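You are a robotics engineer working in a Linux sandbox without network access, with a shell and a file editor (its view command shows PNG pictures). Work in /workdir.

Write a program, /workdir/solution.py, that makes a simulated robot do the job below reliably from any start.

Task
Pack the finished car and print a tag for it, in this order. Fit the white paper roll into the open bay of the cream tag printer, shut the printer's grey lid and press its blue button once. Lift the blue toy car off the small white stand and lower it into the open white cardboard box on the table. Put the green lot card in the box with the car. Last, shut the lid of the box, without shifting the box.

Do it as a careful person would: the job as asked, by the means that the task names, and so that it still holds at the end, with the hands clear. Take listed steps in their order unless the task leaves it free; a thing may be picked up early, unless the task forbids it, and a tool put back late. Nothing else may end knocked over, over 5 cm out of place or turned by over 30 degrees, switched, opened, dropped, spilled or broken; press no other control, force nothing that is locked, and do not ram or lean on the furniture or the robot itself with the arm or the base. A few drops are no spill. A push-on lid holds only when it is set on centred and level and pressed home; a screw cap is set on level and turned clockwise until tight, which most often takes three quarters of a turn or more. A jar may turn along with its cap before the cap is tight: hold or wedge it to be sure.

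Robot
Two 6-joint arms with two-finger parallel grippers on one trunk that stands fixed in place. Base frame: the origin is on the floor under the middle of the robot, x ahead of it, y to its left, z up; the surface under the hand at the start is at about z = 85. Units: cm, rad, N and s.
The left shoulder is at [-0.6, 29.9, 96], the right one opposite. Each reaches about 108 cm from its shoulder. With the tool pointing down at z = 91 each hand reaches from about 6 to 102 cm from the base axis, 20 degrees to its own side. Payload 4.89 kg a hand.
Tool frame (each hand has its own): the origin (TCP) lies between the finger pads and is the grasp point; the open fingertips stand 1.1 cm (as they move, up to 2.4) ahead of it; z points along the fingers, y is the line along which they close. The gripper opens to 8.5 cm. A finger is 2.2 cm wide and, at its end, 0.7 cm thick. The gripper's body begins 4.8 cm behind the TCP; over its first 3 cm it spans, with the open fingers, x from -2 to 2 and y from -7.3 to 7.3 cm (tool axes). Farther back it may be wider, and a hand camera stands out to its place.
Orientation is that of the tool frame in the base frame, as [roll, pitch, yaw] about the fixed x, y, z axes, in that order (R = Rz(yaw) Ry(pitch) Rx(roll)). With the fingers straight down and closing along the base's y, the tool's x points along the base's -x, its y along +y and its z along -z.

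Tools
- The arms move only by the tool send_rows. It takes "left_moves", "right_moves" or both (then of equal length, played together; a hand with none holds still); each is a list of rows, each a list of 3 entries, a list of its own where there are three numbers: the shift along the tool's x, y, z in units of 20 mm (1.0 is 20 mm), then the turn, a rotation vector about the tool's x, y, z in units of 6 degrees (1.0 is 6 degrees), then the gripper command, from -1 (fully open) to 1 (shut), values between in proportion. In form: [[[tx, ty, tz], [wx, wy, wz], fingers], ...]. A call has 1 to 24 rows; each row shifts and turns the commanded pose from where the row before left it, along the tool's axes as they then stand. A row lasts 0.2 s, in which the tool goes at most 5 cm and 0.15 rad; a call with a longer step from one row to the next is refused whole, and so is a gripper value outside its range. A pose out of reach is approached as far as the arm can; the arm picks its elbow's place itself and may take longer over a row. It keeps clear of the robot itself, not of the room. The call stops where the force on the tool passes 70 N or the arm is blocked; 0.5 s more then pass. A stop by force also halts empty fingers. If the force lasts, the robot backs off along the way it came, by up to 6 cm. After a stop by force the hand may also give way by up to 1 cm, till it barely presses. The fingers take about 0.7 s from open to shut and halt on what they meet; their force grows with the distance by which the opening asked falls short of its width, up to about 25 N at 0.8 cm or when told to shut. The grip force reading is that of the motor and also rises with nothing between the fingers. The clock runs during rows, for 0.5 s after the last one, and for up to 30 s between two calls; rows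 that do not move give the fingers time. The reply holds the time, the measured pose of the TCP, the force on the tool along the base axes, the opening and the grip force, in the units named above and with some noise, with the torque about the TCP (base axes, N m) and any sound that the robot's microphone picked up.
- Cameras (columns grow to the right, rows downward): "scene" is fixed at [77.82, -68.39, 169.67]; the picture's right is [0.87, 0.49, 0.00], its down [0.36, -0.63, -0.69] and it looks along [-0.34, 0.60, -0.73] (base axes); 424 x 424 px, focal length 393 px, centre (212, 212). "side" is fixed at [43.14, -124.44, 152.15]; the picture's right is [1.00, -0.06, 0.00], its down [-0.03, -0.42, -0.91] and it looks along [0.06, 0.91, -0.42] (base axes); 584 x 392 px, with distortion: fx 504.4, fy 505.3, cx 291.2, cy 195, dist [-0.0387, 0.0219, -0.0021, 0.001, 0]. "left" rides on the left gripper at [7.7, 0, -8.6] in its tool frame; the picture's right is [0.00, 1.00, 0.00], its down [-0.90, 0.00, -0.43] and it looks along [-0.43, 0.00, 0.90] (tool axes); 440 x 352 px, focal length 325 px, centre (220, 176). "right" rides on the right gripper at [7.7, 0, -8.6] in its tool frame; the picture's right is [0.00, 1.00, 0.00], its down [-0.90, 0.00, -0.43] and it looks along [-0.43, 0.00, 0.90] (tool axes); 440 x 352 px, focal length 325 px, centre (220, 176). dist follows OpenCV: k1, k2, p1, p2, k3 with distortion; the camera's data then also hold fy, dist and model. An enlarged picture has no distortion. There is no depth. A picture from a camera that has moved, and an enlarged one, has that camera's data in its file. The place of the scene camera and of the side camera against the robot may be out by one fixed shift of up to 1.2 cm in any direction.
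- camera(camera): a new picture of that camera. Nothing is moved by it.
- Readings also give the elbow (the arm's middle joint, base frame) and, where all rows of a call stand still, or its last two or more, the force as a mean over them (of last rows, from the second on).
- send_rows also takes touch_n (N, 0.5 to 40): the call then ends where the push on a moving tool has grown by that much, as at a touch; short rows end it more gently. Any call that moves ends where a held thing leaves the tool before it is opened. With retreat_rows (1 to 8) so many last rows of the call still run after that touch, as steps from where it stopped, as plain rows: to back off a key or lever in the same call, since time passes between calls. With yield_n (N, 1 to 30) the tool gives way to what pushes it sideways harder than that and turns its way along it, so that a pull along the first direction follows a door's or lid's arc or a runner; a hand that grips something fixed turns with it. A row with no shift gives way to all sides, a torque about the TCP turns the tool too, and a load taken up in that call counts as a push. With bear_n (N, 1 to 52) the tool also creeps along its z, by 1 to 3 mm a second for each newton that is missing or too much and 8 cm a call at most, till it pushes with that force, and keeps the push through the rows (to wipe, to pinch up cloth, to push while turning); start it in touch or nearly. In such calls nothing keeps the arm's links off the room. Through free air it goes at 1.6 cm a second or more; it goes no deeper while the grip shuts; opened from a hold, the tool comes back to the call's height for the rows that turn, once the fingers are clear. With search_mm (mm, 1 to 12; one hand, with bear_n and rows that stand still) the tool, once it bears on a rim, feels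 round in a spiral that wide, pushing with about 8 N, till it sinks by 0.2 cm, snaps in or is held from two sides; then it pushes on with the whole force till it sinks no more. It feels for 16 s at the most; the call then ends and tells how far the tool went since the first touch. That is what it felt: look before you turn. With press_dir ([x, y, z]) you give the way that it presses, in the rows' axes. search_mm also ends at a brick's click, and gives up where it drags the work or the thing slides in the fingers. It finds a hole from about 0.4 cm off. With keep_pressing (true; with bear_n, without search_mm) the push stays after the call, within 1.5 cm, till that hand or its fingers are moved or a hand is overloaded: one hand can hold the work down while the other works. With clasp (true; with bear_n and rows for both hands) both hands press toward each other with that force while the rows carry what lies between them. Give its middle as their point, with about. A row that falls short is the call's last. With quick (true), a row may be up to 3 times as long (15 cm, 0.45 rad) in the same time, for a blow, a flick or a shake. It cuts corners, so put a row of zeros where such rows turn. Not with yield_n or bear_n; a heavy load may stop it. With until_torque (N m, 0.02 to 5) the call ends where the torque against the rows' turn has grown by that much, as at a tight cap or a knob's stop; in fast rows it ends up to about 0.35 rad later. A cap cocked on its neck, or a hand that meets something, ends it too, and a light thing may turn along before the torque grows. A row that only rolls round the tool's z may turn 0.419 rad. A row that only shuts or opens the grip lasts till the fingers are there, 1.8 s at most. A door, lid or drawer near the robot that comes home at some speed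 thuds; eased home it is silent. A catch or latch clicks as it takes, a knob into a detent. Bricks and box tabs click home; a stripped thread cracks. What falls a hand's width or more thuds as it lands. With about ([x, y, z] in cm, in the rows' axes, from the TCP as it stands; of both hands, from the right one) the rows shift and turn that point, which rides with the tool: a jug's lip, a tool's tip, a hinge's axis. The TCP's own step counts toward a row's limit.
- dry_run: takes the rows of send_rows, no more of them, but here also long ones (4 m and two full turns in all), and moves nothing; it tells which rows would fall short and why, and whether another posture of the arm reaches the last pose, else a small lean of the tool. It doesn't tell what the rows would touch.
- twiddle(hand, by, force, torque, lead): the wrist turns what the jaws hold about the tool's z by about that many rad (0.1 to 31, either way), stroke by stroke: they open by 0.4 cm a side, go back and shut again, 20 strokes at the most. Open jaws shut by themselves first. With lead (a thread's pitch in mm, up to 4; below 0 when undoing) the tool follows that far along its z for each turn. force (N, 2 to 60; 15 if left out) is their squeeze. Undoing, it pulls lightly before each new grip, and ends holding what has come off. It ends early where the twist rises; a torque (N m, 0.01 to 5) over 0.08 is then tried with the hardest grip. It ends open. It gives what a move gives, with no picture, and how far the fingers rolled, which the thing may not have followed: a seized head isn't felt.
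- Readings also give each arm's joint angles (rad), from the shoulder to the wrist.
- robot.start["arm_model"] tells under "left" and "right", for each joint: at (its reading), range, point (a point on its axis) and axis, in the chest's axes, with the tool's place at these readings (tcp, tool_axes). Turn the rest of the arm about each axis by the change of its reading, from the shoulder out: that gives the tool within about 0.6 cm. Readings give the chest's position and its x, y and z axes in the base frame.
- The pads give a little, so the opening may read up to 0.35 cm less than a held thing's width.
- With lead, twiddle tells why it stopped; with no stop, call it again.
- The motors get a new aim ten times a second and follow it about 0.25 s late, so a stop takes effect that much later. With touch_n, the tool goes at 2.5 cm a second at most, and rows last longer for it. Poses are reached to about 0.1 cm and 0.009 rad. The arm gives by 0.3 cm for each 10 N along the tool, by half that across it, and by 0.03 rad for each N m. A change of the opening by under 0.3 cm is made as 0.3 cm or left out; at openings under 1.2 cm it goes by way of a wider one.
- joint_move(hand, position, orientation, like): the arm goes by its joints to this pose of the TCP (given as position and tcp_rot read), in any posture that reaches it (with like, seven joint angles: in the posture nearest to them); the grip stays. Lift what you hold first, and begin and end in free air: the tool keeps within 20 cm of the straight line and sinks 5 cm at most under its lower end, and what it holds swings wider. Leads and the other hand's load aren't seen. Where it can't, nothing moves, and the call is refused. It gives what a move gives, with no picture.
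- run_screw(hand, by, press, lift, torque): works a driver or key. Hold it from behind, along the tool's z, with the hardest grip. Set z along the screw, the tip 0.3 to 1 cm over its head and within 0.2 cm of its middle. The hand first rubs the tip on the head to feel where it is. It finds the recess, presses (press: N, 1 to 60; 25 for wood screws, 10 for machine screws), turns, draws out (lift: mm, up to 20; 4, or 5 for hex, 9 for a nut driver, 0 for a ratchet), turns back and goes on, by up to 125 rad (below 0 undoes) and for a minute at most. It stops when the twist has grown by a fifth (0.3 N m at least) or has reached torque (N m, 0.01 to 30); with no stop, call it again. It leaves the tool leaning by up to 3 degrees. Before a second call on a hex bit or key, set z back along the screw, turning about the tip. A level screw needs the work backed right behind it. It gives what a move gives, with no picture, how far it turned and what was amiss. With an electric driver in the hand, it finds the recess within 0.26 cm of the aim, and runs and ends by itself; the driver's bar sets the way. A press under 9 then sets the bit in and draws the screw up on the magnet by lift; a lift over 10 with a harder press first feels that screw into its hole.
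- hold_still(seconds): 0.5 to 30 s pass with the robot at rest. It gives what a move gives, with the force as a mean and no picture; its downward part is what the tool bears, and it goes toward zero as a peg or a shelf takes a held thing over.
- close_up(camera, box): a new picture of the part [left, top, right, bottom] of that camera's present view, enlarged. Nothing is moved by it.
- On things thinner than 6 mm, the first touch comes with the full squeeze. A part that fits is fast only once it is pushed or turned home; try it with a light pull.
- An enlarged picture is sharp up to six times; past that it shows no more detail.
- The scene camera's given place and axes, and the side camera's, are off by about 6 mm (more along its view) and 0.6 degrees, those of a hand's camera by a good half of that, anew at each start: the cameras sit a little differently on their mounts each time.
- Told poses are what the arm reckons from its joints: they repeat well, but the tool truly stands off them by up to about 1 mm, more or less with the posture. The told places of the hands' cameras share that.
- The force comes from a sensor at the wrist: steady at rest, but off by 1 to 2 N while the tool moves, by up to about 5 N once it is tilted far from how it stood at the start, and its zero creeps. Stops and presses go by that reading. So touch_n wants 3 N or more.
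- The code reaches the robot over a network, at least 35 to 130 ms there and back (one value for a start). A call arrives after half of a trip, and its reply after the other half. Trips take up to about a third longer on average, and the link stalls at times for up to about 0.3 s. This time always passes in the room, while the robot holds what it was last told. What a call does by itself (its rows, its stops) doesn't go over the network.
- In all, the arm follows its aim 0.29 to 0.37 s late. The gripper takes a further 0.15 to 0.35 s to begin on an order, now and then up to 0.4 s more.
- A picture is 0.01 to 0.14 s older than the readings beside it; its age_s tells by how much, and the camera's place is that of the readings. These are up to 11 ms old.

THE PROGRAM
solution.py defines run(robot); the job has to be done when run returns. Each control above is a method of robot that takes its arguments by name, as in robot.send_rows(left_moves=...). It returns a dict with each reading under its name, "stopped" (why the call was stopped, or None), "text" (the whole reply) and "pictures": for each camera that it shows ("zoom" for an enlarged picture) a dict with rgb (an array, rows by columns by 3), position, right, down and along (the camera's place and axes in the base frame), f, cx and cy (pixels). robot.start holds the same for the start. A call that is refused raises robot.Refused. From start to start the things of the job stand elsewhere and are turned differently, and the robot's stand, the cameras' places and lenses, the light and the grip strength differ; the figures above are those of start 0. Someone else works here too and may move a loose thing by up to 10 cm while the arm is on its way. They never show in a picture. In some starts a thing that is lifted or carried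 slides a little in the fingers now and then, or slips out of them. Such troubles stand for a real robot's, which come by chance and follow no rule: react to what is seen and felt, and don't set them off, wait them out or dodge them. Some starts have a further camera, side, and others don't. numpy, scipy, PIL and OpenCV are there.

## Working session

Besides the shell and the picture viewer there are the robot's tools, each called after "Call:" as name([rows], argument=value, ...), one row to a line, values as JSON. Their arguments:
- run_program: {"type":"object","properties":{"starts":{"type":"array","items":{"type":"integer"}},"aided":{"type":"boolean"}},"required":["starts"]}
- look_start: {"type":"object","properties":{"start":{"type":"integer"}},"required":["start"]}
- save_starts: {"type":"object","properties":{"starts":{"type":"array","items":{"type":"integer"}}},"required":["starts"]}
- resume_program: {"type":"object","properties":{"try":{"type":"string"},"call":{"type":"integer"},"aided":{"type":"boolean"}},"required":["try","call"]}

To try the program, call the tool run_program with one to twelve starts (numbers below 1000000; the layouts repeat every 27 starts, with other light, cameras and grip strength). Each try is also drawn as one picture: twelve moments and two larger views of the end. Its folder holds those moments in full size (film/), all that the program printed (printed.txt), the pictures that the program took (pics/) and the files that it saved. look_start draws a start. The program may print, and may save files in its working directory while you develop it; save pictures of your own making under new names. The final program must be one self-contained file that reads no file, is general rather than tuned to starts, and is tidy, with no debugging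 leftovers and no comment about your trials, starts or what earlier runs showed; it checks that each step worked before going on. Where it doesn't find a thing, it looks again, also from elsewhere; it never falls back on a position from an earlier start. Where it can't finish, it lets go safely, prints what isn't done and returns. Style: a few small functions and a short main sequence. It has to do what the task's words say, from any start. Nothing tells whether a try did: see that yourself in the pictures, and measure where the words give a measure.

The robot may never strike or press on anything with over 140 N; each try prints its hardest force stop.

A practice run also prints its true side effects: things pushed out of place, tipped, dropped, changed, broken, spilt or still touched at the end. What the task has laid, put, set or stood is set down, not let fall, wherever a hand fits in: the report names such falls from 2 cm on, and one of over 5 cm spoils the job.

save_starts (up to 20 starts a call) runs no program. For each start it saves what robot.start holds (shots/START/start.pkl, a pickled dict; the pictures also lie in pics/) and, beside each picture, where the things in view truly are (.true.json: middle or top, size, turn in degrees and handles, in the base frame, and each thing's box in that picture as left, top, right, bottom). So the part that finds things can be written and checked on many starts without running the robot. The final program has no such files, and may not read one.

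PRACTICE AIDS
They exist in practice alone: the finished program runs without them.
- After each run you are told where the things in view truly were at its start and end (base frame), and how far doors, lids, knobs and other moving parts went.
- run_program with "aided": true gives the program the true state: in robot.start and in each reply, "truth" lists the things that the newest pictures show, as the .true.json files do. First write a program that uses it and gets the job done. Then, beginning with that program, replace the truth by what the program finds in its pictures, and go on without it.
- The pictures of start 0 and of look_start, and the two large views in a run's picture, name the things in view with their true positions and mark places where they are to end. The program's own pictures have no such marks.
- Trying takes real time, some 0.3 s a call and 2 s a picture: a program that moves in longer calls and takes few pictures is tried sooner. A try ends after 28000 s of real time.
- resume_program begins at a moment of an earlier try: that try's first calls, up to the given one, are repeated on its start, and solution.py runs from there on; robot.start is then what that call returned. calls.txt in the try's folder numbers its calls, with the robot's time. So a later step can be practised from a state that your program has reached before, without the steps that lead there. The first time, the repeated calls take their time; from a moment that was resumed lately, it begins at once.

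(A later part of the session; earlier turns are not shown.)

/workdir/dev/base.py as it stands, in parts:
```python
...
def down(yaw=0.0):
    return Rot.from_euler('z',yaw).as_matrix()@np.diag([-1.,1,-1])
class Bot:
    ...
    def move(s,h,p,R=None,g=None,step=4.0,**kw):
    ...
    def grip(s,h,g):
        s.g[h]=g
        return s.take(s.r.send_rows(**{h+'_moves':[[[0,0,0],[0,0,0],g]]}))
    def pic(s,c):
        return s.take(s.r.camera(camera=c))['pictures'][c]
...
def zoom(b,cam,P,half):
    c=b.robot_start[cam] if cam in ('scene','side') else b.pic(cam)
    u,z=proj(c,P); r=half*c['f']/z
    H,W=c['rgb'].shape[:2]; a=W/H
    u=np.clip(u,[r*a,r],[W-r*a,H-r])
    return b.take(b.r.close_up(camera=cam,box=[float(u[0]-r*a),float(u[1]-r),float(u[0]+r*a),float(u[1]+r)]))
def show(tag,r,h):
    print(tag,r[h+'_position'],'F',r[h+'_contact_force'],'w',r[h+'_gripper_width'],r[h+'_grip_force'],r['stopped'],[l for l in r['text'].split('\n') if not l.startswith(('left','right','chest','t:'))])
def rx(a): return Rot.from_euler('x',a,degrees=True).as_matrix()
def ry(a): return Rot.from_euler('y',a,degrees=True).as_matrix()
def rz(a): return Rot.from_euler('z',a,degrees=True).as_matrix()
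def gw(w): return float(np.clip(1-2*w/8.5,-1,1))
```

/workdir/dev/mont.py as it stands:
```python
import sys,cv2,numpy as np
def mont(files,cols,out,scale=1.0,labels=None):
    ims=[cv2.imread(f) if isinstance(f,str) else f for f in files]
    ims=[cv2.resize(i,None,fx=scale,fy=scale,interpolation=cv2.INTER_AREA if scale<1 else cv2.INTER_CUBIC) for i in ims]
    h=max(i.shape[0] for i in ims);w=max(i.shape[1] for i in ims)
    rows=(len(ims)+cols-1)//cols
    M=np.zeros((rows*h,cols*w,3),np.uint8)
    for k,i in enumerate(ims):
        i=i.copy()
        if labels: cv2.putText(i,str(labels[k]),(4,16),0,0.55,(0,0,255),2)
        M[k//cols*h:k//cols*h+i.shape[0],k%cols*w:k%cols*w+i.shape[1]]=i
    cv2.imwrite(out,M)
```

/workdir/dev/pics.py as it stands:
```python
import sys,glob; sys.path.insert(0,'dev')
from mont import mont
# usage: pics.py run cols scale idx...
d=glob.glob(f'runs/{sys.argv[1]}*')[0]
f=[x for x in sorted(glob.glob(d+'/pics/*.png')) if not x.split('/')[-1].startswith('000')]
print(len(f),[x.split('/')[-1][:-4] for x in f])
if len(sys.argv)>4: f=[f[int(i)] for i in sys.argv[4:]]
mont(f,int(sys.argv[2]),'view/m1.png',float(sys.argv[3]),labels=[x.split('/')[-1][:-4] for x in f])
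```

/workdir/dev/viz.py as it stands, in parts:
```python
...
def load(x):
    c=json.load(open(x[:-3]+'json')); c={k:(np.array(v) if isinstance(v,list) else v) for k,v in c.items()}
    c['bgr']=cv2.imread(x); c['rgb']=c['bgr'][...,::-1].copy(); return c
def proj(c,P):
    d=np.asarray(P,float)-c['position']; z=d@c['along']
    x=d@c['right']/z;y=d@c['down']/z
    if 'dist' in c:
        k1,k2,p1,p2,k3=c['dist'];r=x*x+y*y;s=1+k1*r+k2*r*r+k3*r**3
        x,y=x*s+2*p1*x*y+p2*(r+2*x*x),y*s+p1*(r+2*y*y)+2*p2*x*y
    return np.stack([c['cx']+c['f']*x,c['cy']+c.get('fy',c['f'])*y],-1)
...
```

Call:
run_program(starts=[0], aided=true)

```text
start 0: the program ran to its end; ended at 64 s after 46 calls; force stops 0; side effects: none; picture: runs/006_start0/film.png
truly, at the start (base frame, cm): tag roll middle [44.0, -15.0, 88.0], turned -42.0 degrees; printer roll bay top [84.4, -25.5, 86.4], turned -90.0 degrees; printer lid middle [89.1, -25.5, 98.4], turned to 80.0 degrees (shut 0.0, open 105.0); print button middle [77.5, -28.9, 93.5], slid to -0.0 (shut 0.0, open 0.3); toy car middle [58.7, 34.2, 91.5], turned -35.0 degrees; toy box middle [36.6, 1.7, 89.3], turned -81.0 degrees; lot card middle [39.0, -37.0, 91.7], turned -90.0 degrees; box lid middle [43.1, 2.7, 99.8], turned to 100.0 degrees (shut 0.0, open 150.0); direction switch middle [61.6, -11.5, 103.9], slid to -0.5 (shut -0.5, open 0.5); cordless screwdriver middle [63.5, -11.5, 97.5], turned -90.0 degrees; tape measure middle [39.0, -37.0, 88.3], turned -90.0 degrees; spare wheel middle [55.7, -25.3, 86.0], turned -47.0 degrees; parts tray middle [57.5, -24.5, 86.8], turned -88.0 degrees; spare wheel middle [55.8, -21.5, 86.0], turned -82.0 degrees; spare wheel middle [59.1, -27.2, 86.0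], turned -71.0 degrees; spare wheel middle [59.3, -23.1, 86.0], turned -58.0 degrees
truly, at the end (base frame, cm): tag roll middle [84.3, -25.5, 89.2], turned -1.0 degrees; printer lid middle [85.1, -25.5, 93.9], turned to -0.0 degrees (shut 0.0, open 105.0); print button middle [77.5, -28.9, 93.5], slid to -0.0 (shut 0.0, open 0.3); toy car middle [58.7, 34.2, 91.5], turned -35.0 degrees; toy box middle [36.6, 1.7, 89.3], turned -81.0 degrees; lot card middle [39.0, -37.0, 91.7], turned -90.0 degrees; box lid middle [43.1, 2.7, 99.8], turned to 100.0 degrees (shut 0.0, open 150.0); tag printer middle [79.9, -25.5, 89.2], turned -90.0 degrees; cordless screwdriver middle [63.5, -11.5, 97.5], turned -90.0 degrees; rubber stamp middle [82.0, -40.0, 88.9], turned 0.0 degrees; charging dock cord middle [83.3, -14.2, 85.5]; spare wheel middle [59.3, -23.1, 86.0], turned -58.0 degrees; spare wheel middle [59.1, -27.2, 86.0], turned -71.0 degrees; charging dock plug middle [97.8, -17.2, 90.8], turned -90.0 degrees; lamp switch middle [101.9, -20.0, 96.0], turned to -12.0 degrees (shut -12.0, open 12.0); parts tray middle [57.5, -24.5, 86.8], turned -88.0 degrees
truly, parts that move: printer lid turns from 0 (shut) to 105 (open) degrees: 80 at the start, -0 to 80 on the way, -0 at the end; print button slides from 0 (shut) to 3 (open) mm: -0 at the start, -0 to 2.4 on the way, -0 at the end; box lid turns from 0 (shut) to 150 (open) degrees: 100 at the start, 100 to 100 on the way, 100 at the end; direction switch slides from -5 (shut) to 5 (open) mm: -5 at the start, -5 to -5 on the way, -5 at the end; bench scale tare button slides from 0 (shut) to 2 (open) mm: -0 at the start, -0 to -0 on the way, -0 at the end; lamp switch turns from -12 (shut) to 12 (open) degrees: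 -12 at the start, -12 to -12 on the way, -12 at the end
-26.02, 104.87] F [-0.7, 0.4, 1.4] w 5.68 24.4 None []
[0.677, 0.506, 0.0, 1.499, 2.567, 0.991, 2.424] {'name': 'tag roll', 'centre': [48.1, -27.8, 102.8], 'size': [5.8, 5.8, 6.0], 'yaw': -32.0, 'tilt': 45, 'foot_top_z': [97.8, 107.8]}
at [48.0, -30.78, 105.79] F [1.1, 2.2, 1.2] w 8.51 0.0 None []
take [48.01, -30.79, 105.79] F [1.1, 2.5, 1.9] w 6.0 24.5 None []
[-0.6, 0.3, 1.0]
rel [48.02, -26.01, 104.87] F [-0.9, 0.0, 2.8] w 8.51 0.1 None []
{'name': 'tag roll', 'centre': [82.0, -25.6, 101.9], 'size': [5.8, 5.8, 6.0], 'yaw': 0.0, 'tilt': 90, 'foot_top_z': [97.8, 106.0]}
stopped stopped in row 16 (right hand): the force on the tool changed by as much as was asked; the commanded pose now lies on the row's line, as far along as the tool got
in [84.34, -25.48, 95.24] F [0.4, -0.8, 0.2] w 6.0 24.4 stopped in row 16 (right hand): the force on the tool changed by as much as was asked; the commanded pose now lies on the row's line, as far along as the tool got ["stopped in row 16 (right hand): the force on the tool changed by as much as was asked; the commanded pose now lies on the row's line, as far along as the tool got"]
{'name': 'tag roll', 'centre': [84.5, -25.5, 91.1], 'size': [5.8, 5.8, 6.0], 'yaw': 0.0, 'tilt': 90, 'foot_top_z': [87.0, 95.2]}
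rel [84.37, -25.47, 95.32] F [-0.3, -0.2, 0.3] w 6.56 0.2 None []
{'name': 'tag roll', 'centre': [84.3, -25.5, 89.2], 'size': [5.8, 5.8, 6.0], 'yaw': -1.0, 'tilt': 90, 'foot_top_z': [85.1, 93.3]}
behind [90.3, -25.61, 104.63] F [-0.2, 0.2, 0.1] w 0.0 18.3 None []
60 [86.96, -25.47, 103.66] F [0.3, -0.3, 0.3] w 0.0 18.6 None []
40 [84.38, -25.49, 101.82] F [0.1, -0.2, 0.0] w 0.0 19.0 None []
20 [82.53, -25.54, 99.46] F [0.3, -0.3, 0.4] w 0.0 19.1 None []
0 [81.47, -25.52, 96.54] F [0.3, 0.1, 0.4] w 0.0 18.6 None ['heard: click']
stopped stopped in row 9 (right hand): the force on the tool changed by as much as was asked; the commanded pose now lies on the row's line, as far along as the tool got
btn [77.44, -28.91, 96.01] F [-0.2, -0.3, 2.4] w 0.0 15.3 stopped in row 9 (right hand): the force on the tool changed by as much as was asked; the commanded pose now lies on the row's line, as far along as the tool got ['heard: click', "stopped in row 9 (right hand): the force on the tool changed by as much as was asked; the commanded pose now lies on the row's line, as far along as the tool got"]
up [75.99, -25.51, 109.9] F [0.0, 0.6, 0.0] w 8.51 0.1 None []
wait [75.99, -25.51, 109.9] F [0.0, 0.3, -0.1] w 8.51 0.0 None []
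```

```bash
cd /workdir; python3 dev/pics.py 006 4 0.8 0 2 3 4 5 6 7 8 9 10 11 12 13 14
```

```text
15 ['004_left', '009_left', '011_left', '013_right', '016_right', '017_left', '018_zoom', '022_right', '027_right', '031_zoom', '036_right', '047_right', '052_right', '054_right', '055_zoom']
```

View /workdir/view/m1.png

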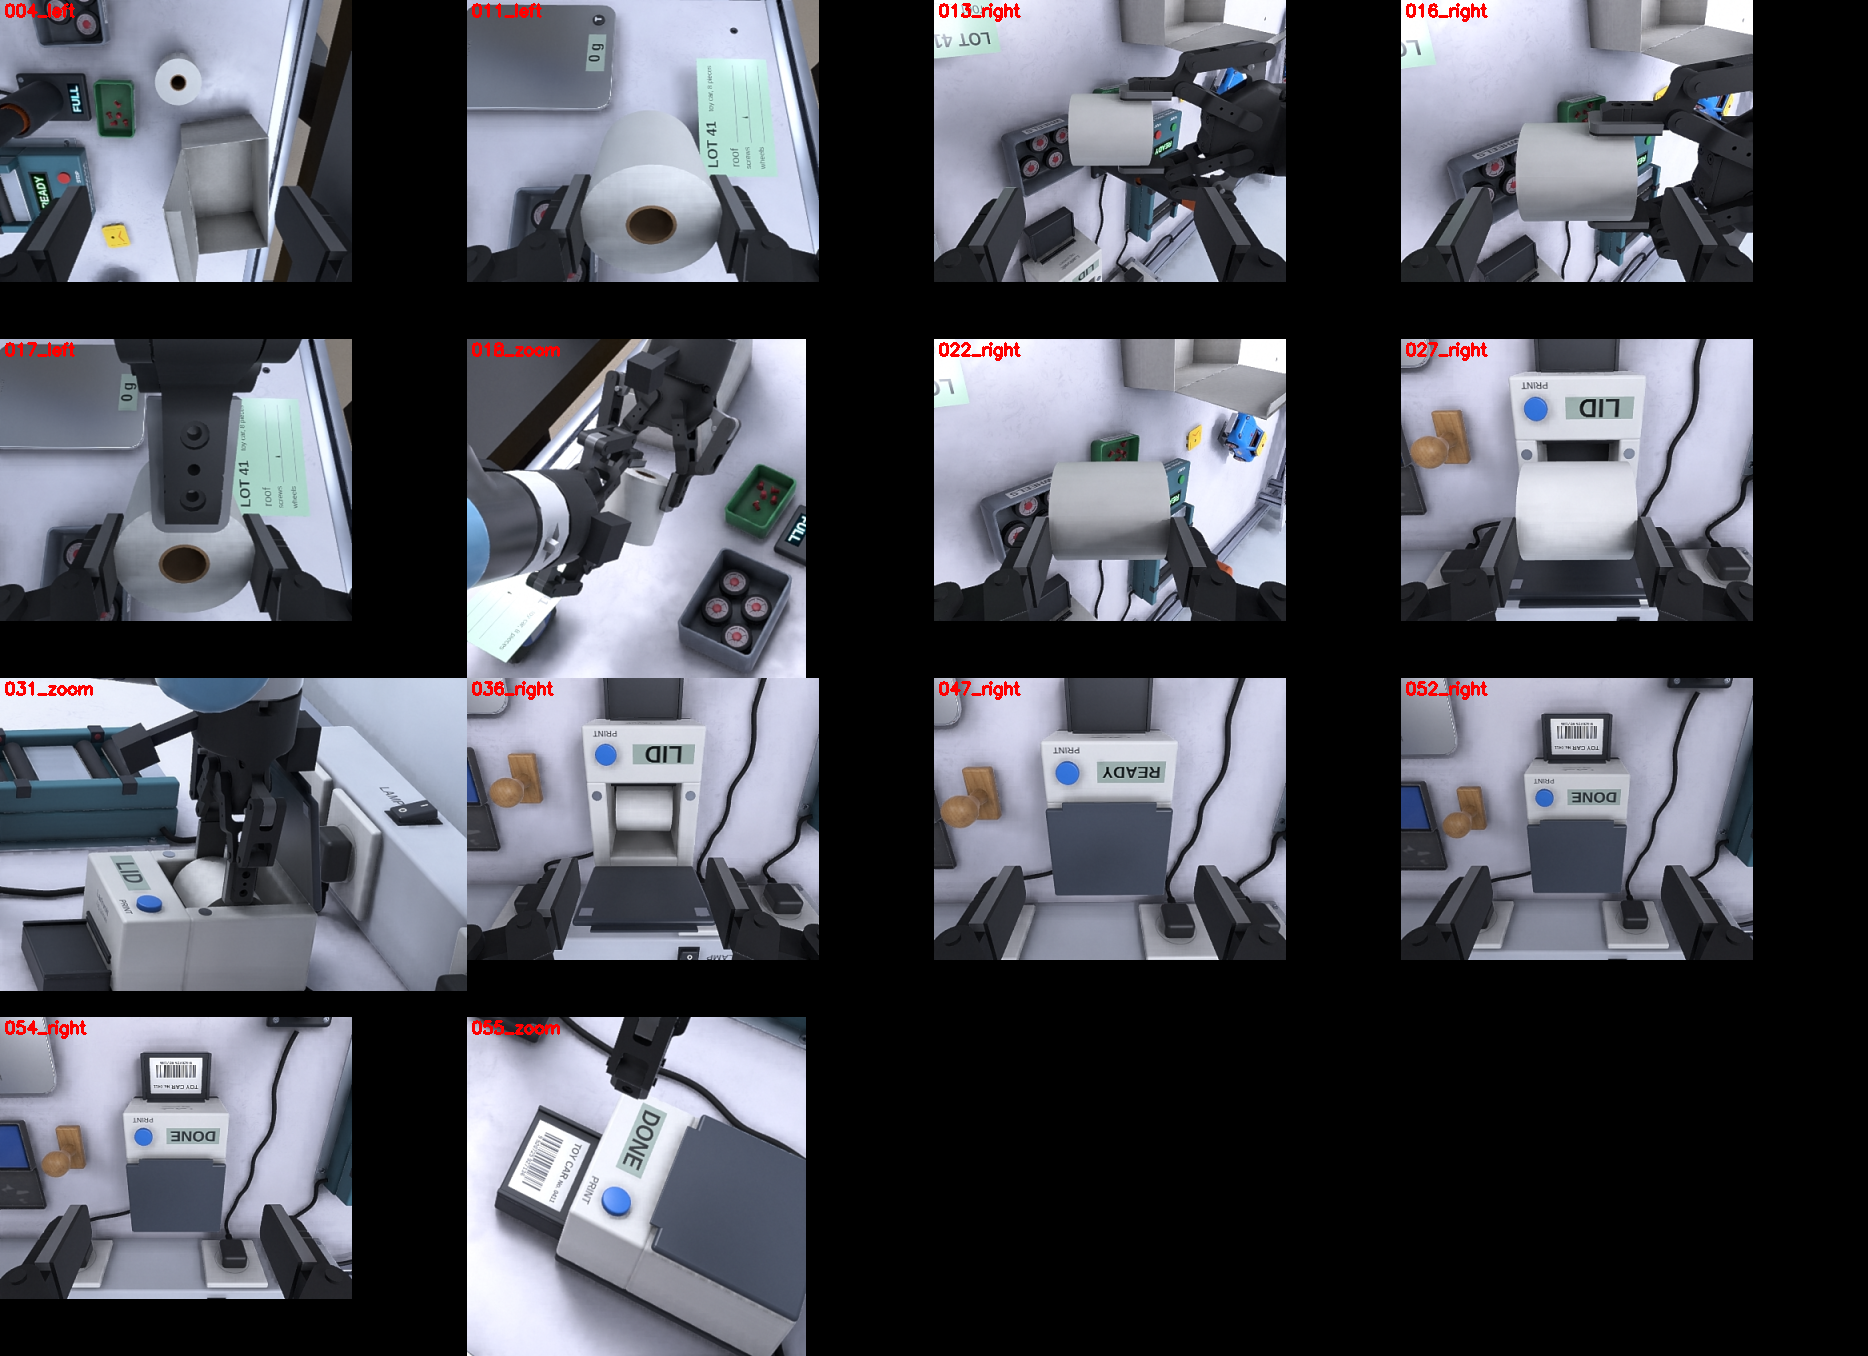

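```bash
cd /workdir; cat > solution.py <<'E'
import sys; sys.path.insert(0,'/workdir/dev')
from base import *
def run(robot):
    b=Bot(robot); h='right'; L='left'
    C=np.array([58.7,34.2,0]); e=rz(55)[:,0]; Z=np.array([0,0,1.])
    def car():
        b.pic(L); t=b.truth['toy car']; print('   car',t['centre'],t['yaw'],t['tilt'])
    b.move(L,C+e*1.7+Z*105,down(np.radians(145)))
    for z in (95.3,94.7):
        show('at',b.move(L,C+e*1.7+Z*z,step=1,touch_n=4),L); show('len',b.grip(L,1),L); car(); b.grip(L,-1)
    b.move(L,C+e*1.7+Z*105)
    b.move(L,C+e*1.2+Z*105,down(np.radians(55)))
    for z in (95.3,94.6,94.0):
        show('at',b.move(L,C+e*1.2+Z*z,step=1,touch_n=4),L); show('wid',b.grip(L,1),L); car(); b.grip(L,-1)
    b.move(L,C+e*1.2+Z*94.6); b.grip(L,1)
    b.move(L,C+e*1.2+Z*112); show('w',robot.hold_still(seconds=1),L); car()
    B=np.array([36.6,1.7,0]); u=rz(9)[:,0]; v=rz(99)[:,0]
    b.move(L,B+v*1.2-u*0.6+Z*112,down(np.radians(99))); car()
    r=b.move(L,B+v*1.2-u*0.6+Z*98); show('pre',r,L)
    r=b.move(L,B+v*1.2-u*0.6+Z*90.4,step=0.5,touch_n=4); show('down',r,L); car()
    zoom(b,'side',B+Z*95,14)
    w=r['left_gripper_width']
    b.grip(L,gw(w+0.8)); b.move(L,B+v*1.2-u*0.6+Z*112); car(); print(b.truth['box lid'],b.truth['toy box'])
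    b.move(L,[45,30,122],down(0),g=-1)
    # card
    b.move(h,[45,-37,112],down(0)); b.pic(h); print(b.truth['lot card'])
    b.move(h,[52,-37,112],down(np.pi/2))
    R=ry(70)@down(np.pi/2); print(R)
    show('pre',b.move(h,[56,-37,104],R),h); print(b.last['right_joint angles'],b.last['right_elbow'])
    b.move(h,[50,-37,96],R,g=gw(4)); b.pic(h); zoom(b,'side',[45,-37,92],10);  zoom(b,'side',[55,-37,100],25); zoom(b,'scene',[41,-37,91],9)
E
```

```text
(no output)
```

Call:
run_program(starts=[0], aided=true)

```text
start 0: the program ran to its end; ended at 71 s after 47 calls; force stops 0; side effects: none; picture: runs/007_start0/film.png
truly, at the start (base frame, cm): tag roll middle [44.0, -15.0, 88.0], turned -42.0 degrees; printer roll bay top [84.4, -25.5, 86.4], turned -90.0 degrees; printer lid middle [89.1, -25.5, 98.4], turned to 80.0 degrees (shut 0.0, open 105.0); print button middle [77.5, -28.9, 93.5], slid to -0.0 (shut 0.0, open 0.3); toy car middle [58.7, 34.2, 91.5], turned -35.0 degrees; toy box middle [36.6, 1.7, 89.3], turned -81.0 degrees; lot card middle [39.0, -37.0, 91.7], turned -90.0 degrees; box lid middle [43.1, 2.7, 99.8], turned to 100.0 degrees (shut 0.0, open 150.0); direction switch middle [61.6, -11.5, 103.9], slid to -0.5 (shut -0.5, open 0.5); cordless screwdriver middle [63.5, -11.5, 97.5], turned -90.0 degrees; tape measure middle [39.0, -37.0, 88.3], turned -90.0 degrees; spare wheel middle [55.7, -25.3, 86.0], turned -47.0 degrees; parts tray middle [57.5, -24.5, 86.8], turned -88.0 degrees; spare wheel middle [55.8, -21.5, 86.0], turned -82.0 degrees; spare wheel middle [59.1, -27.2, 86.0], turned -71.0 degrees; spare wheel middle [59.3, -23.1, 86.0], turned -58.0 degrees
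truly, at the end (base frame, cm): tag roll middle [44.0, -15.0, 88.0], turned -42.0 degrees; printer roll bay top [84.4, -25.5, 86.4], turned -90.0 degrees; printer lid middle [89.1, -25.5, 98.4], turned to 80.0 degrees (shut 0.0, open 105.0); print button middle [77.5, -28.9, 93.5], slid to -0.0 (shut 0.0, open 0.3); toy car middle [36.0, 1.9, 88.9], turned 9.0 degrees; toy box middle [36.6, 1.7, 89.3], turned -82.0 degrees; lot card middle [39.0, -37.0, 91.7], turned -90.0 degrees; box lid middle [43.6, 2.7, 99.7], turned to 104.5 degrees (shut 0.0, open 150.0); tape measure middle [39.0, -37.0, 88.3], turned -90.0 degrees; spare wheel middle [55.7, -25.3, 86.0], turned -47.0 degrees; spare wheel middle [59.1, -27.2, 86.0], turned -71.0 degrees; parts tray middle [57.5, -24.5, 86.8], turned -88.0 degrees; spare wheel middle [55.8, -21.5, 86.0], turned -82.0 degrees; spare wheel middle [59.3, -23.1, 86.0], turned -58.0 degrees; bench scale tare button middle [54.9, -54.0, 86.9], slid to -0.0 (shut 0.0, open 0.2); bench scale middle [63.5, -48.5, 85.9], turned -90.0 degrees
truly, parts that move: printer lid turns from 0 (shut) to 105 (open) degrees: 80 at the start, 80 to 80 on the way, 80 at the end; print button slides from 0 (shut) to 3 (open) mm: -0 at the start, -0 to -0 on the way, -0 at the end; box lid turns from 0 (shut) to 150 (open) degrees: 100 at the start, 100 to 104.5 on the way, 104.5 at the end; direction switch slides from -5 (shut) to 5 (open) mm: -5 at the start, -5 to -5 on the way, -5 at the end; rear left wheel turns from 0 (shut) to 360 (open) degrees: 0 at the start, -0.5 to 1.6 on the way, -0.5 at the end; rear right wheel turns from 0 (shut) to 360 (open) degrees: 0 at the start, 0 to 2 on the way, 1.7 at the end; front left wheel turns from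 0 (shut) to 360 (open) degrees: 0 at the start, 0 to 2.7 on the way, 2.3 at the end; front right wheel turns from 0 (shut) to 360 (open) degrees: 0 at the start, 0 to 2.7 on the way, 2.7 at the end
at [59.69, 35.65, 95.32] F [0.0, 0.1, 0.3] w 8.51 0.1 None []
len [59.76, 35.64, 95.65] F [-1.1, -1.0, 5.1] w 4.88 22.6 None []
   car [58.8, 34.2, 91.6] -35.0 1
at [59.69, 35.63, 94.39] F [-0.3, -0.2, 0.5] w 8.51 0.1 None []
len [59.67, 35.59, 94.63] F [-0.5, -0.1, 5.1] w 6.48 23.5 None []
   car [58.8, 34.2, 91.5] -35.0 0
at [59.37, 35.14, 95.37] F [-0.2, 0.1, 0.2] w 8.51 0.0 None []
wid [59.35, 35.19, 95.3] F [-0.2, 0.0, 0.4] w 5.63 24.6 None []
   car [58.8, 34.4, 91.5] -35.0 0
at [59.37, 35.16, 94.68] F [-0.1, 0.0, 0.5] w 8.51 0.0 None []
wid [59.38, 35.16, 94.71] F [-0.6, -0.1, 2.6] w 5.63 24.9 None []
   car [58.8, 34.4, 91.5] -35.0 0
at [59.37, 35.16, 93.98] F [-0.3, -0.1, 0.2] w 8.51 0.0 None []
wid [59.44, 35.16, 94.67] F [-3.1, 0.0, 15.3] w 5.63 24.9 None []
   car [58.8, 34.4, 91.5] -35.0 0
w [59.51, 35.27, 111.24] F [-0.1, -0.1, -1.9] w 5.63 23.7 None []
   car [58.9, 34.5, 108.0] -35.0 0
   car [35.9, 1.9, 108.9] 9.0 0
pre [35.87, 2.83, 97.99] F [-0.5, 0.3, -1.1] w 5.63 23.8 None []
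stopped stopped in row 15 (left hand): the force on the tool changed by as much as was asked; the commanded pose now lies on the row's line, as far along as the tool got
down [35.91, 2.82, 92.12] F [0.2, 0.0, -1.5] w 5.63 23.8 stopped in row 15 (left hand): the force on the tool changed by as much as was asked; the commanded pose now lies on the row's line, as far along as the tool got ["stopped in row 15 (left hand): the force on the tool changed by as much as was asked; the commanded pose now lies on the row's line, as far along as the tool got"]
   car [36.0, 1.9, 88.9] 9.0 0
   car [36.0, 1.9, 88.9] 9.0 0
{'name': 'box lid', 'centre': [43.6, 2.7, 99.7], 'handles': [[44.9, 2.9, 104.5]], 'moves': 'turns', 'axis': [-0.15, 0.99, 0.0], 'pivot': [42.2, 2.5, 93.7], 'now': 104.5, 'shut_open': [0.0, 150.0]} {'name': 'toy box', 'centre': [36.6, 1.7, 89.3], 'size': [19.5, 11.2, 8.6], 'yaw': -82.0, 'tilt': 0, 'foot_top_z': [85.0, 93.6]}
{'name': 'lot card', 'centre': [39.0, -37.0, 91.7], 'size': [12.7, 7.6, 0.0], 'yaw': -90.0, 'tilt': 7, 'foot_top_z': [90.8, 92.6]}
[[-7.59437276e-17 -3.42020143e-01 -9.39692621e-01]
 [-1.00000000e+00  2.22044605e-16  0.00000000e+00]
 [ 2.08653677e-16  9.39692621e-01 -3.42020143e-01]]
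pre [56.01, -36.97, 103.97] F [-2.0, 0.6, 2.2] w 8.51 0.0 None []
[-0.115, 0.763, 0.0, 0.939, 0.483, 1.681, -1.609] [35.2, -44.71, 126.71]
```

```bash
cd /workdir; head -c 2500 runs/007*/printed.txt; python3 dev/pics.py 007 4 0.8 1 3 5 6 7 8 9 10 11 12 13 14
```

```text
at [59.69, 35.65, 95.32] F [0.0, 0.1, 0.3] w 8.51 0.1 None []
len [59.76, 35.64, 95.65] F [-1.1, -1.0, 5.1] w 4.88 22.6 None []
   car [58.8, 34.2, 91.6] -35.0 1
at [59.69, 35.63, 94.39] F [-0.3, -0.2, 0.5] w 8.51 0.1 None []
len [59.67, 35.59, 94.63] F [-0.5, -0.1, 5.1] w 6.48 23.5 None []
   car [58.8, 34.2, 91.5] -35.0 0
at [59.37, 35.14, 95.37] F [-0.2, 0.1, 0.2] w 8.51 0.0 None []
wid [59.35, 35.19, 95.3] F [-0.2, 0.0, 0.4] w 5.63 24.6 None []
   car [58.8, 34.4, 91.5] -35.0 0
at [59.37, 35.16, 94.68] F [-0.1, 0.0, 0.5] w 8.51 0.0 None []
wid [59.38, 35.16, 94.71] F [-0.6, -0.1, 2.6] w 5.63 24.9 None []
   car [58.8, 34.4, 91.5] -35.0 0
at [59.37, 35.16, 93.98] F [-0.3, -0.1, 0.2] w 8.51 0.0 None []
wid [59.44, 35.16, 94.67] F [-3.1, 0.0, 15.3] w 5.63 24.9 None []
   car [58.8, 34.4, 91.5] -35.0 0
w [59.51, 35.27, 111.24] F [-0.1, -0.1, -1.9] w 5.63 23.7 None []
   car [58.9, 34.5, 108.0] -35.0 0
   car [35.9, 1.9, 108.9] 9.0 0
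pre [35.87, 2.83, 97.99] F [-0.5, 0.3, -1.1] w 5.63 23.8 None []
stopped stopped in row 15 (left hand): the force on the tool changed by as much as was asked; the commanded pose now lies on the row's line, as far along as the tool got
down [35.91, 2.82, 92.12] F [0.2, 0.0, -1.5] w 5.63 23.8 stopped in row 15 (left hand): the force on the tool changed by as much as was asked; the commanded pose now lies on the row's line, as far along as the tool got ["stopped in row 15 (left hand): the force on the tool changed by as much as was asked; the commanded pose now lies on the row's line, as far along as the tool got"]
   car [36.0, 1.9, 88.9] 9.0 0
   car [36.0, 1.9, 88.9] 9.0 0
{'name': 'box lid', 'centre': [43.6, 2.7, 99.7], 'handles': [[44.9, 2.9, 104.5]], 'moves': 'turns', 'axis': [-0.15, 0.99, 0.0], 'pivot': [42.2, 2.5, 93.7], 'now': 104.5, 'shut_open': [0.0, 150.0]} {'name': 'toy box', 'centre': [36.6, 1.7, 89.3], 'size': [19.5, 11.2, 8.6], 'yaw': -82.0, 'tilt': 0, 'foot_top_z': [85.0, 93.6]}
{'name': 'lot card', 'centre': [39.0, -37.0, 91.7], 'size': [12.7, 7.6, 0.0], 'yaw': -90.0, 'tilt': 7, 'foot_top_z': [90.8, 92.6]}
[[-7.59437276e-17 -3.42020143e-01 -9.39692621e-01]
 [-1.00000000e+00  2.22044605e-16  0.00000000e+00]
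 [ 2.08653677e-16  9.39692621e-01 -3.42020143e-01]]
pre [56.01, -36.97, 103.97] F [-2.0, 0.6, 2.2] w 8.51 0.0 None []
[-0.115, 0.763, 0.0, 0.939, 0.483, 1.681, -1.609] [35.2, -44.71, 126.71]
15 ['005_left', '010_left', '018_left', '023_left', '027_left', '035_left', '037_left', '041_left', '042_zoom', '046_left', '049_right', '054_right', '055_zoom', '056_zoom', '057_zoom']
```

View /workdir/view/m1.png

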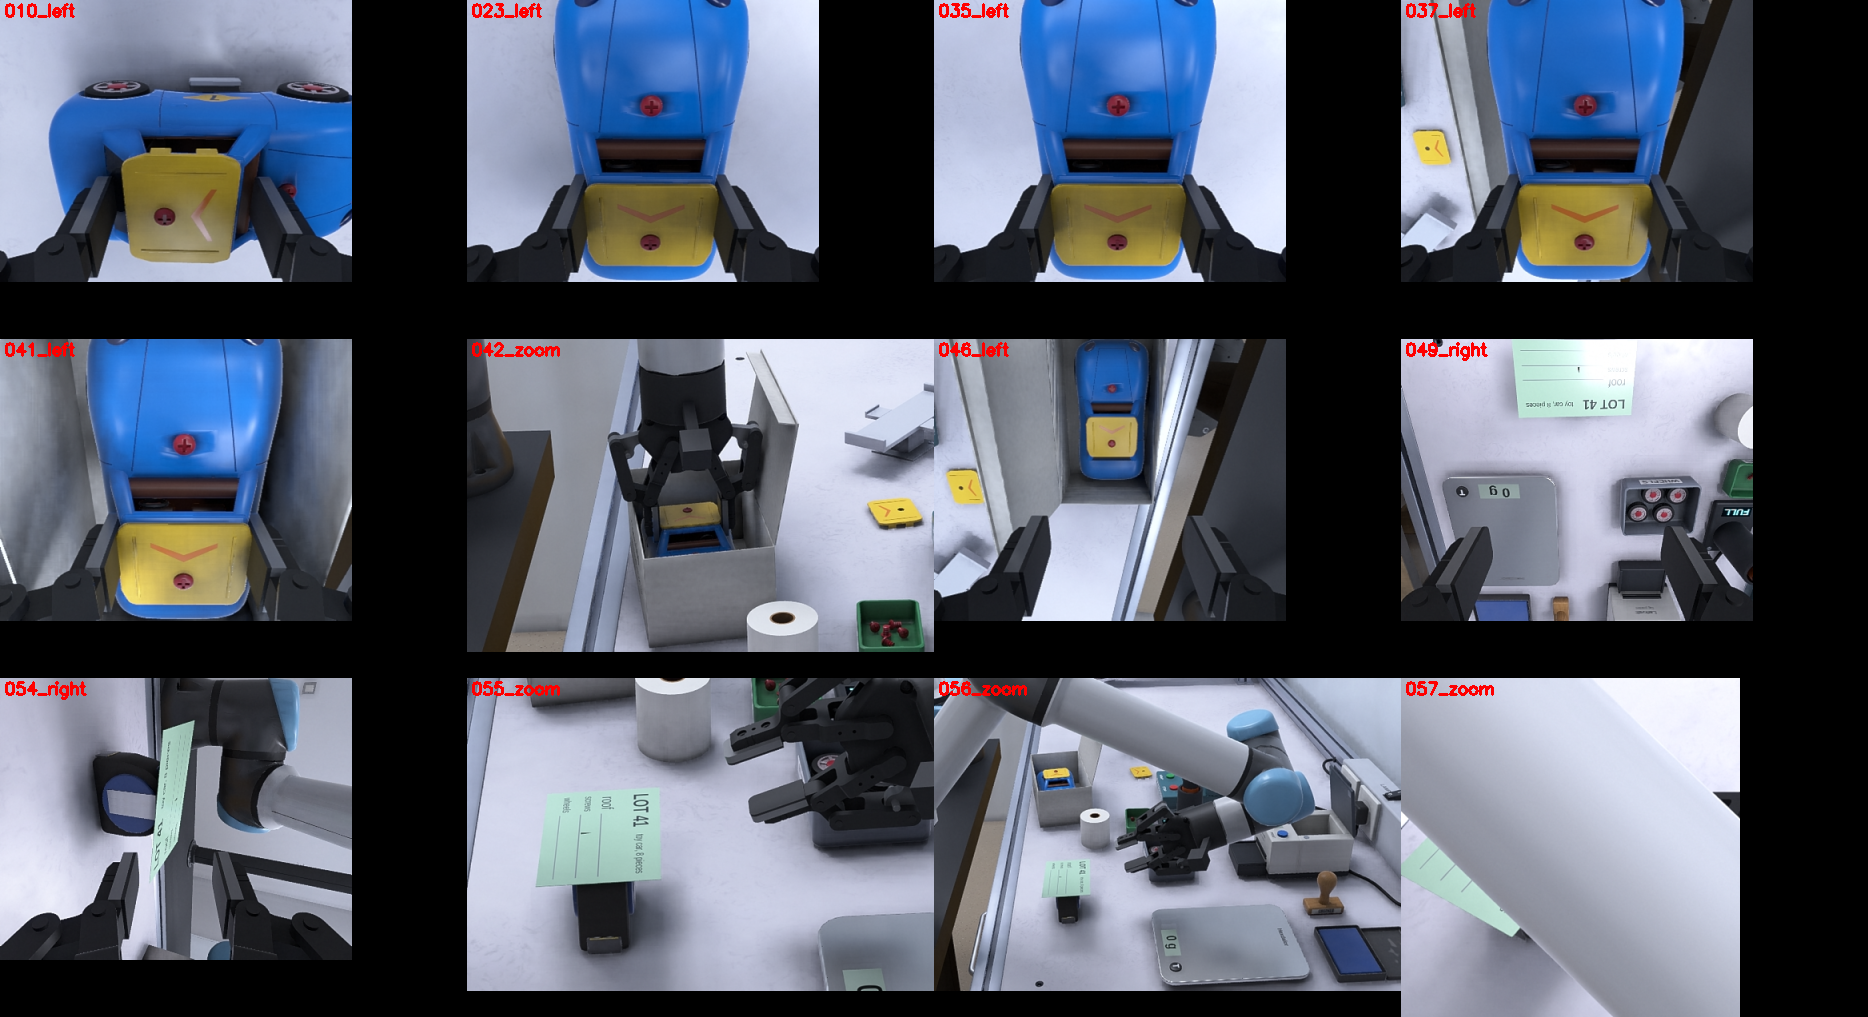

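```bash
cd /workdir; cat > dev/t1.py <<'E'
import sys; sys.path.insert(0,'dev')
from viz import *
c=load('runs/007_start0/pics/054_right.png')
for s in (7,-7):
    t=np.radians(s)
    print(s,[proj(c,[39+a*3.8,-37+b*6.35*np.cos(t),91.7+b*6.35*np.sin(t)]).round().tolist() for a in (1,-1) for b in (1,-1)])
E
python3 dev/t1.py; tail -3 runs/007*/calls.txt
```

```text
7 [[206.0, 262.0], [172.0, 52.0], [240.0, 205.0], [224.0, 43.0]]
-7 [[184.0, 256.0], [202.0, 53.0], [223.0, 202.0], [246.0, 43.0]]
45 70.6 s close_up
46 70.6 s close_up
47 70.7 s close_up
```

```bash
cd /workdir; cat > solution.py <<'E'
import sys; sys.path.insert(0,'/workdir/dev')
from base import *
def run(robot):
    b=Bot(robot); h='right'; L='left'; Z=np.array([0,0,1.])
    import json
    b.robot_start={c:{k:(np.array(v) if isinstance(v,list) else v) for k,v in json.load(open(f'/workdir/start0/pics/000_{c}.json')).items()} for c in('scene','side')}
    b.robot_start['scene']['rgb']=np.zeros((424,424)); b.robot_start['side']['rgb']=np.zeros((392,584))
    b.g[h]=gw(4)
    def card(c=h):
        b.pic(c); t=b.truth['lot card']; print('   card',t['centre'],t['yaw'],t['tilt'],t['foot_top_z'])
    R=rx(-7)@ry(72)@down(np.pi/2); z=R[:,2]
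    P=np.array([42.8-1.3,-37,91.7])+rx(-7)[:,2]*1.3
    b.move(h,P-z*7,R); 
    show('at',b.move(h,P-z*2.4,R,step=1),h); card(); zoom(b,'side',[43,-37,92],8)
    show('grip',b.grip(h,1),h); card(); zoom(b,'side',[43,-37,92],8)
    b.move(h,P-z*2.4+Z*8,R); card()
    b.move(h,[43,-30,116],down(np.pi/2)); card()
    B=np.array([36.6,1.7,0]); u=rz(9)[:,0]; v=rz(99)[:,0]
    R=Rot.from_rotvec(-v*np.radians(12)).as_matrix()@down(np.radians(99)); z=R[:,2]; print(z)
    foot=B+u*5.0+Z*85.4
    T=foot-z*(7.6-1.3+2.4)
    b.move(h,T-z*22,R); card()
    show('pre',b.move(h,T-z*9,R),h); card()
    show('in',b.move(h,T-z*0.3,R,step=0.5,touch_n=3),h); card(); zoom(b,'side',B+Z*95,12)
    show('rel',b.grip(h,gw(0.5)),h); card()
    b.move(h,T-z*20,R); card(); print(b.truth['box lid']['now'],b.truth['toy box']['centre'])
    b.move(h,[45,-30,120],down(0))
    # box lid
    H=B+u*5.6+Z*93.7; R=down(np.radians(9))
    b.move(L,H+u*6+Z*18,R,g=1)
    def tip(a,r=9.3,off=0.1):
        t=np.radians(a)
        return H-u*r*np.cos(t)+Z*r*np.sin(t)+u*(1.1+off*np.sin(t))+Z*(2.4+off*np.cos(t))
    b.move(L,H+u*6+Z*11.5,R,step=1)
    for a in (90,70,50,35,25,17,12,8,4,0):
        show(a,b.move(L,tip(a),R,step=0.6,touch_n=8),L); b.pic(L); print(b.truth['box lid']['now'],b.truth['toy box']['centre'],b.truth['toy box']['yaw'])
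        if a in (17,8,0): zoom(b,'side',B+Z*93,10)
    b.move(L,tip(0)+Z*20,R,g=-1); b.pic(L);print(b.truth['box lid']['now'])
    robot.hold_still(seconds=3); b.pic(L);print(b.truth['box lid']['now']); zoom(b,'side',B+Z*93,10)
E
```

```text
(no output)
```

Call:
resume_program(try="runs/007_start0", call=43, aided=true)

```text
start 0: the program ran to its end; ended at 119 s after 53 calls; force stops 0; side effects: none; picture: runs/008_start0/film.png
truly, at the start (base frame, cm): tag roll middle [44.0, -15.0, 88.0], turned -42.0 degrees; printer roll bay top [84.4, -25.5, 86.4], turned -90.0 degrees; printer lid middle [89.1, -25.5, 98.4], turned to 80.0 degrees (shut 0.0, open 105.0); print button middle [77.5, -28.9, 93.5], slid to -0.0 (shut 0.0, open 0.3); toy car middle [58.7, 34.2, 91.5], turned -35.0 degrees; toy box middle [36.6, 1.7, 89.3], turned -81.0 degrees; lot card middle [39.0, -37.0, 91.7], turned -90.0 degrees; box lid middle [43.1, 2.7, 99.8], turned to 100.0 degrees (shut 0.0, open 150.0); direction switch middle [61.6, -11.5, 103.9], slid to -0.5 (shut -0.5, open 0.5); cordless screwdriver middle [63.5, -11.5, 97.5], turned -90.0 degrees; tape measure middle [39.0, -37.0, 88.3], turned -90.0 degrees; spare wheel middle [55.7, -25.3, 86.0], turned -47.0 degrees; parts tray middle [57.5, -24.5, 86.8], turned -88.0 degrees; spare wheel middle [55.8, -21.5, 86.0], turned -82.0 degrees; spare wheel middle [59.1, -27.2, 86.0], turned -71.0 degrees; spare wheel middle [59.3, -23.1, 86.0], turned -58.0 degrees
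truly, at the end (base frame, cm): tag roll middle [44.0, -15.0, 88.0], turned -42.0 degrees; printer roll bay top [84.4, -25.5, 86.4], turned -90.0 degrees; printer lid middle [89.1, -25.5, 98.4], turned to 80.0 degrees (shut 0.0, open 105.0); print button middle [77.5, -28.9, 93.5], slid to -0.0 (shut 0.0, open 0.3); toy car middle [36.1, 1.9, 88.9], turned 9.0 degrees; toy box middle [36.7, 1.7, 89.3], turned -81.0 degrees; lot card middle [40.4, 2.1, 88.9], turned -81.0 degrees; box lid middle [47.4, 3.3, 96.9], turned to 150.0 degrees (shut 0.0, open 150.0); car roof middle [35.8, 3.6, 91.5], turned 9.0 degrees; roof screw middle [35.7, 4.3, 91.6], turned 9.0 degrees; bonnet screw middle [36.6, -1.3, 89.7], turned 9.0 degrees; direction switch middle [61.6, -11.5, 103.9], slid to -0.5 (shut -0.5, open 0.5); rear right wheel middle [31.7, 6.4, 87.1], turned to 1.7 degrees (shut 0.0, open 360.0); front left wheel middle [40.5, -2.4, 87.1], turned to 2.2 degrees (shut 0.0, open 360.0); rear left wheel middle [38.9, 7.5, 87.1], turned to -0.5 degrees (shut 0.0, open 360.0); tape measure middle [39.0, -37.0, 88.3], turned -90.0 degrees
truly, parts that move: printer lid turns from 0 (shut) to 105 (open) degrees: 80 at the start, 80 to 80 on the way, 80 at the end; print button slides from 0 (shut) to 3 (open) mm: -0 at the start, -0 to -0 on the way, -0 at the end; box lid turns from 0 (shut) to 150 (open) degrees: 100 at the start, 100 to 150 on the way, 150 at the end; direction switch slides from -5 (shut) to 5 (open) mm: -5 at the start, -5 to -5 on the way, -5 at the end; rear left wheel turns from 0 (shut) to 360 (open) degrees: 0 at the start, -0.5 to 1.6 on the way, -0.5 at the end; rear right wheel turns from 0 (shut) to 360 (open) degrees: 0 at the start, 0 to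 2 on the way, 1.7 at the end; front left wheel turns from 0 (shut) to 360 (open) degrees: 0 at the start, 0 to 2.7 on the way, 2.2 at the end; front right wheel turns from 0 (shut) to 360 (open) degrees: 0 at the start, 0 to 3 on the way, 2.6 at the end
at [43.77, -36.71, 93.83] F [-1.5, 0.5, 2.2] w 3.97 0.0 None []
   card [39.0, -37.0, 91.7] -90.0 7 [90.8, 92.6]
grip [43.76, -36.71, 93.73] F [-1.8, 0.5, 2.4] w 0.03 16.7 None []
   card [38.7, -36.9, 92.1] -90.0 19 [90.2, 94.1]
   card [38.7, -36.9, 100.1] -90.0 20 [98.1, 102.1]
   card [42.9, -30.0, 110.7] -90.0 90 [106.9, 114.5]
[ 0.20535195  0.03252455 -0.9781476 ]
   card [36.3, 1.6, 110.2] -81.0 102 [106.4, 113.9]
pre [37.97, 1.85, 102.67] F [0.1, 0.2, 0.4] w 0.03 16.6 None []
   card [39.1, 2.0, 97.5] -81.0 102 [93.7, 101.2]
stopped stopped in row 18 (right hand): the force on the tool changed by as much as was asked; the commanded pose now lies on the row's line, as far along as the tool got
in [39.74, 2.05, 94.32] F [0.0, 0.1, 0.9] w 0.03 16.8 stopped in row 18 (right hand): the force on the tool changed by as much as was asked; the commanded pose now lies on the row's line, as far along as the tool got ["stopped in row 18 (right hand): the force on the tool changed by as much as was asked; the commanded pose now lies on the row's line, as far along as the tool got"]
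   card [40.9, 2.2, 89.1] -81.0 102 [85.4, 92.9]
rel [39.74, 2.05, 94.33] F [0.1, 0.6, 0.1] w 0.48 0.1 None []
   card [40.7, 2.2, 89.1] -81.0 104 [85.4, 92.8]
   card [40.4, 2.1, 88.9] -81.0 114 [85.4, 92.3]
150.0 [36.7, 1.7, 89.3]
90 [43.38, 2.86, 105.34] F [0.3, -0.1, -0.3] w 0.0 15.1 None []
150.0 [36.7, 1.7, 89.3] -81.0
70 [40.19, 2.22, 104.85] F [0.1, 0.3, -0.3] w 0.0 15.6 None []
150.0 [36.7, 1.7, 89.3] -81.0
50 [37.43, 1.87, 103.31] F [0.4, 0.1, 0.3] w 0.0 15.2 None []
150.0 [36.7, 1.7, 89.3] -81.0
35 [35.69, 1.53, 101.57] F [0.1, -0.1, 0.2] w 0.0 15.4 None []
150.0 [36.7, 1.7, 89.3] -81.0
25 [34.96, 1.51, 100.08] F [-0.1, -0.1, 0.4] w 0.0 15.5 None []
150.0 [36.7, 1.7, 89.3] -81.0
17 [34.5, 1.37, 98.92] F [0.1, 0.1, 0.2] w 0.0 15.6 None []
150.0 [36.7, 1.7, 89.3] -81.0
12 [34.24, 1.33, 98.12] F [0.1, 0.2, 0.4] w 0.0 15.5 None []
150.0 [36.7, 1.7, 89.3] -81.0
8 [34.17, 1.29, 97.54] F [0.1, 0.2, 0.2] w 0.0 15.4 None []
150.0 [36.7, 1.7, 89.3] -81.0
4 [34.02, 1.25, 96.8] F [-0.4, -0.1, 0.4] w 0.0 16.1 None []
150.0 [36.7, 1.7, 89.3] -81.0
0 [33.98, 1.3, 96.15] F [-0.4, 0.1, 0.2] w 0.0 15.5 None []
150.0 [36.7, 1.7, 89.3] -81.0
150.0
150.0
```

```bash
cd /workdir; grep -n "" runs/008*/calls.txt | sed -n '1,3p;62,72p'; cat > solution.py <<'E'
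import sys; sys.path.insert(0,'/workdir/dev')
from base import *
def run(robot):
    b=Bot(robot); h='right'; L='left'; Z=np.array([0,0,1.])
    import json
    b.robot_start={c:{k:(np.array(v) if isinstance(v,list) else v) for k,v in json.load(open(f'/workdir/start0/pics/000_{c}.json')).items()} for c in('scene','side')}
    b.robot_start['scene']['rgb']=np.zeros((424,424)); b.robot_start['side']['rgb']=np.zeros((392,584))
    B=np.array([36.7,1.7,0]); u=rz(9)[:,0]; v=rz(99)[:,0]
    H=B+u*5.6+Z*93.7; R=down(np.radians(9))
    def st(tag):
        b.pic(L); print('  ',tag,b.truth['box lid']['now'],b.truth['toy box']['centre'],b.truth['toy box']['yaw'])
    b.move(L,H+u*6+Z*20,R,g=1); st('start')
    def tip(a,r=9.3,off=0.1):
        t=np.radians(a)
        if a>90: return H-u*(11.15*np.cos(t)-1.1)+Z*(11.15*np.sin(t)-1.8+2.4)
        return H-u*r*np.cos(t)+Z*r*np.sin(t)+u*(1.1+off*np.sin(t))+Z*(2.4+off*np.cos(t))
    b.move(L,tip(150)+u*1+Z*10,R)
    b.move(L,tip(150)+u*1,R,step=1)
    for a in (150,140,130,122,116,110):
        show(a,b.move(L,tip(a),R,step=0.6,touch_n=8),L); st('on')
        if a<140:
            b.move(L,tip(a)+u*1.5-Z*0.3,R,step=0.6); robot.hold_still(seconds=1); st('off')
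    for a in (100,90,70,50,35,25,17,12,8,4,0):
        show(a,b.move(L,tip(a),R,step=0.6,touch_n=8),L); st('on')
        if a in (17,8,0): zoom(b,'side',B+Z*93,10)
    b.move(L,tip(0)+Z*20,R,g=-1); st('up')
    robot.hold_still(seconds=3); st('wait'); zoom(b,'side',B+Z*93,10)
E
```

```text
1:1 4.5 s send_rows
2:2 8.9 s send_rows
3:3 11.0 s send_rows
62:62 88.5 s send_rows
63:63 88.6 s camera
64:64 90.2 s send_rows
65:65 90.3 s camera
66:66 93.6 s send_rows
67:67 96.0 s send_rows
68:68 98.0 s send_rows
69:69 100.6 s send_rows
70:70 100.7 s camera
71:71 102.7 s send_rows
72:72 102.7 s camera
```

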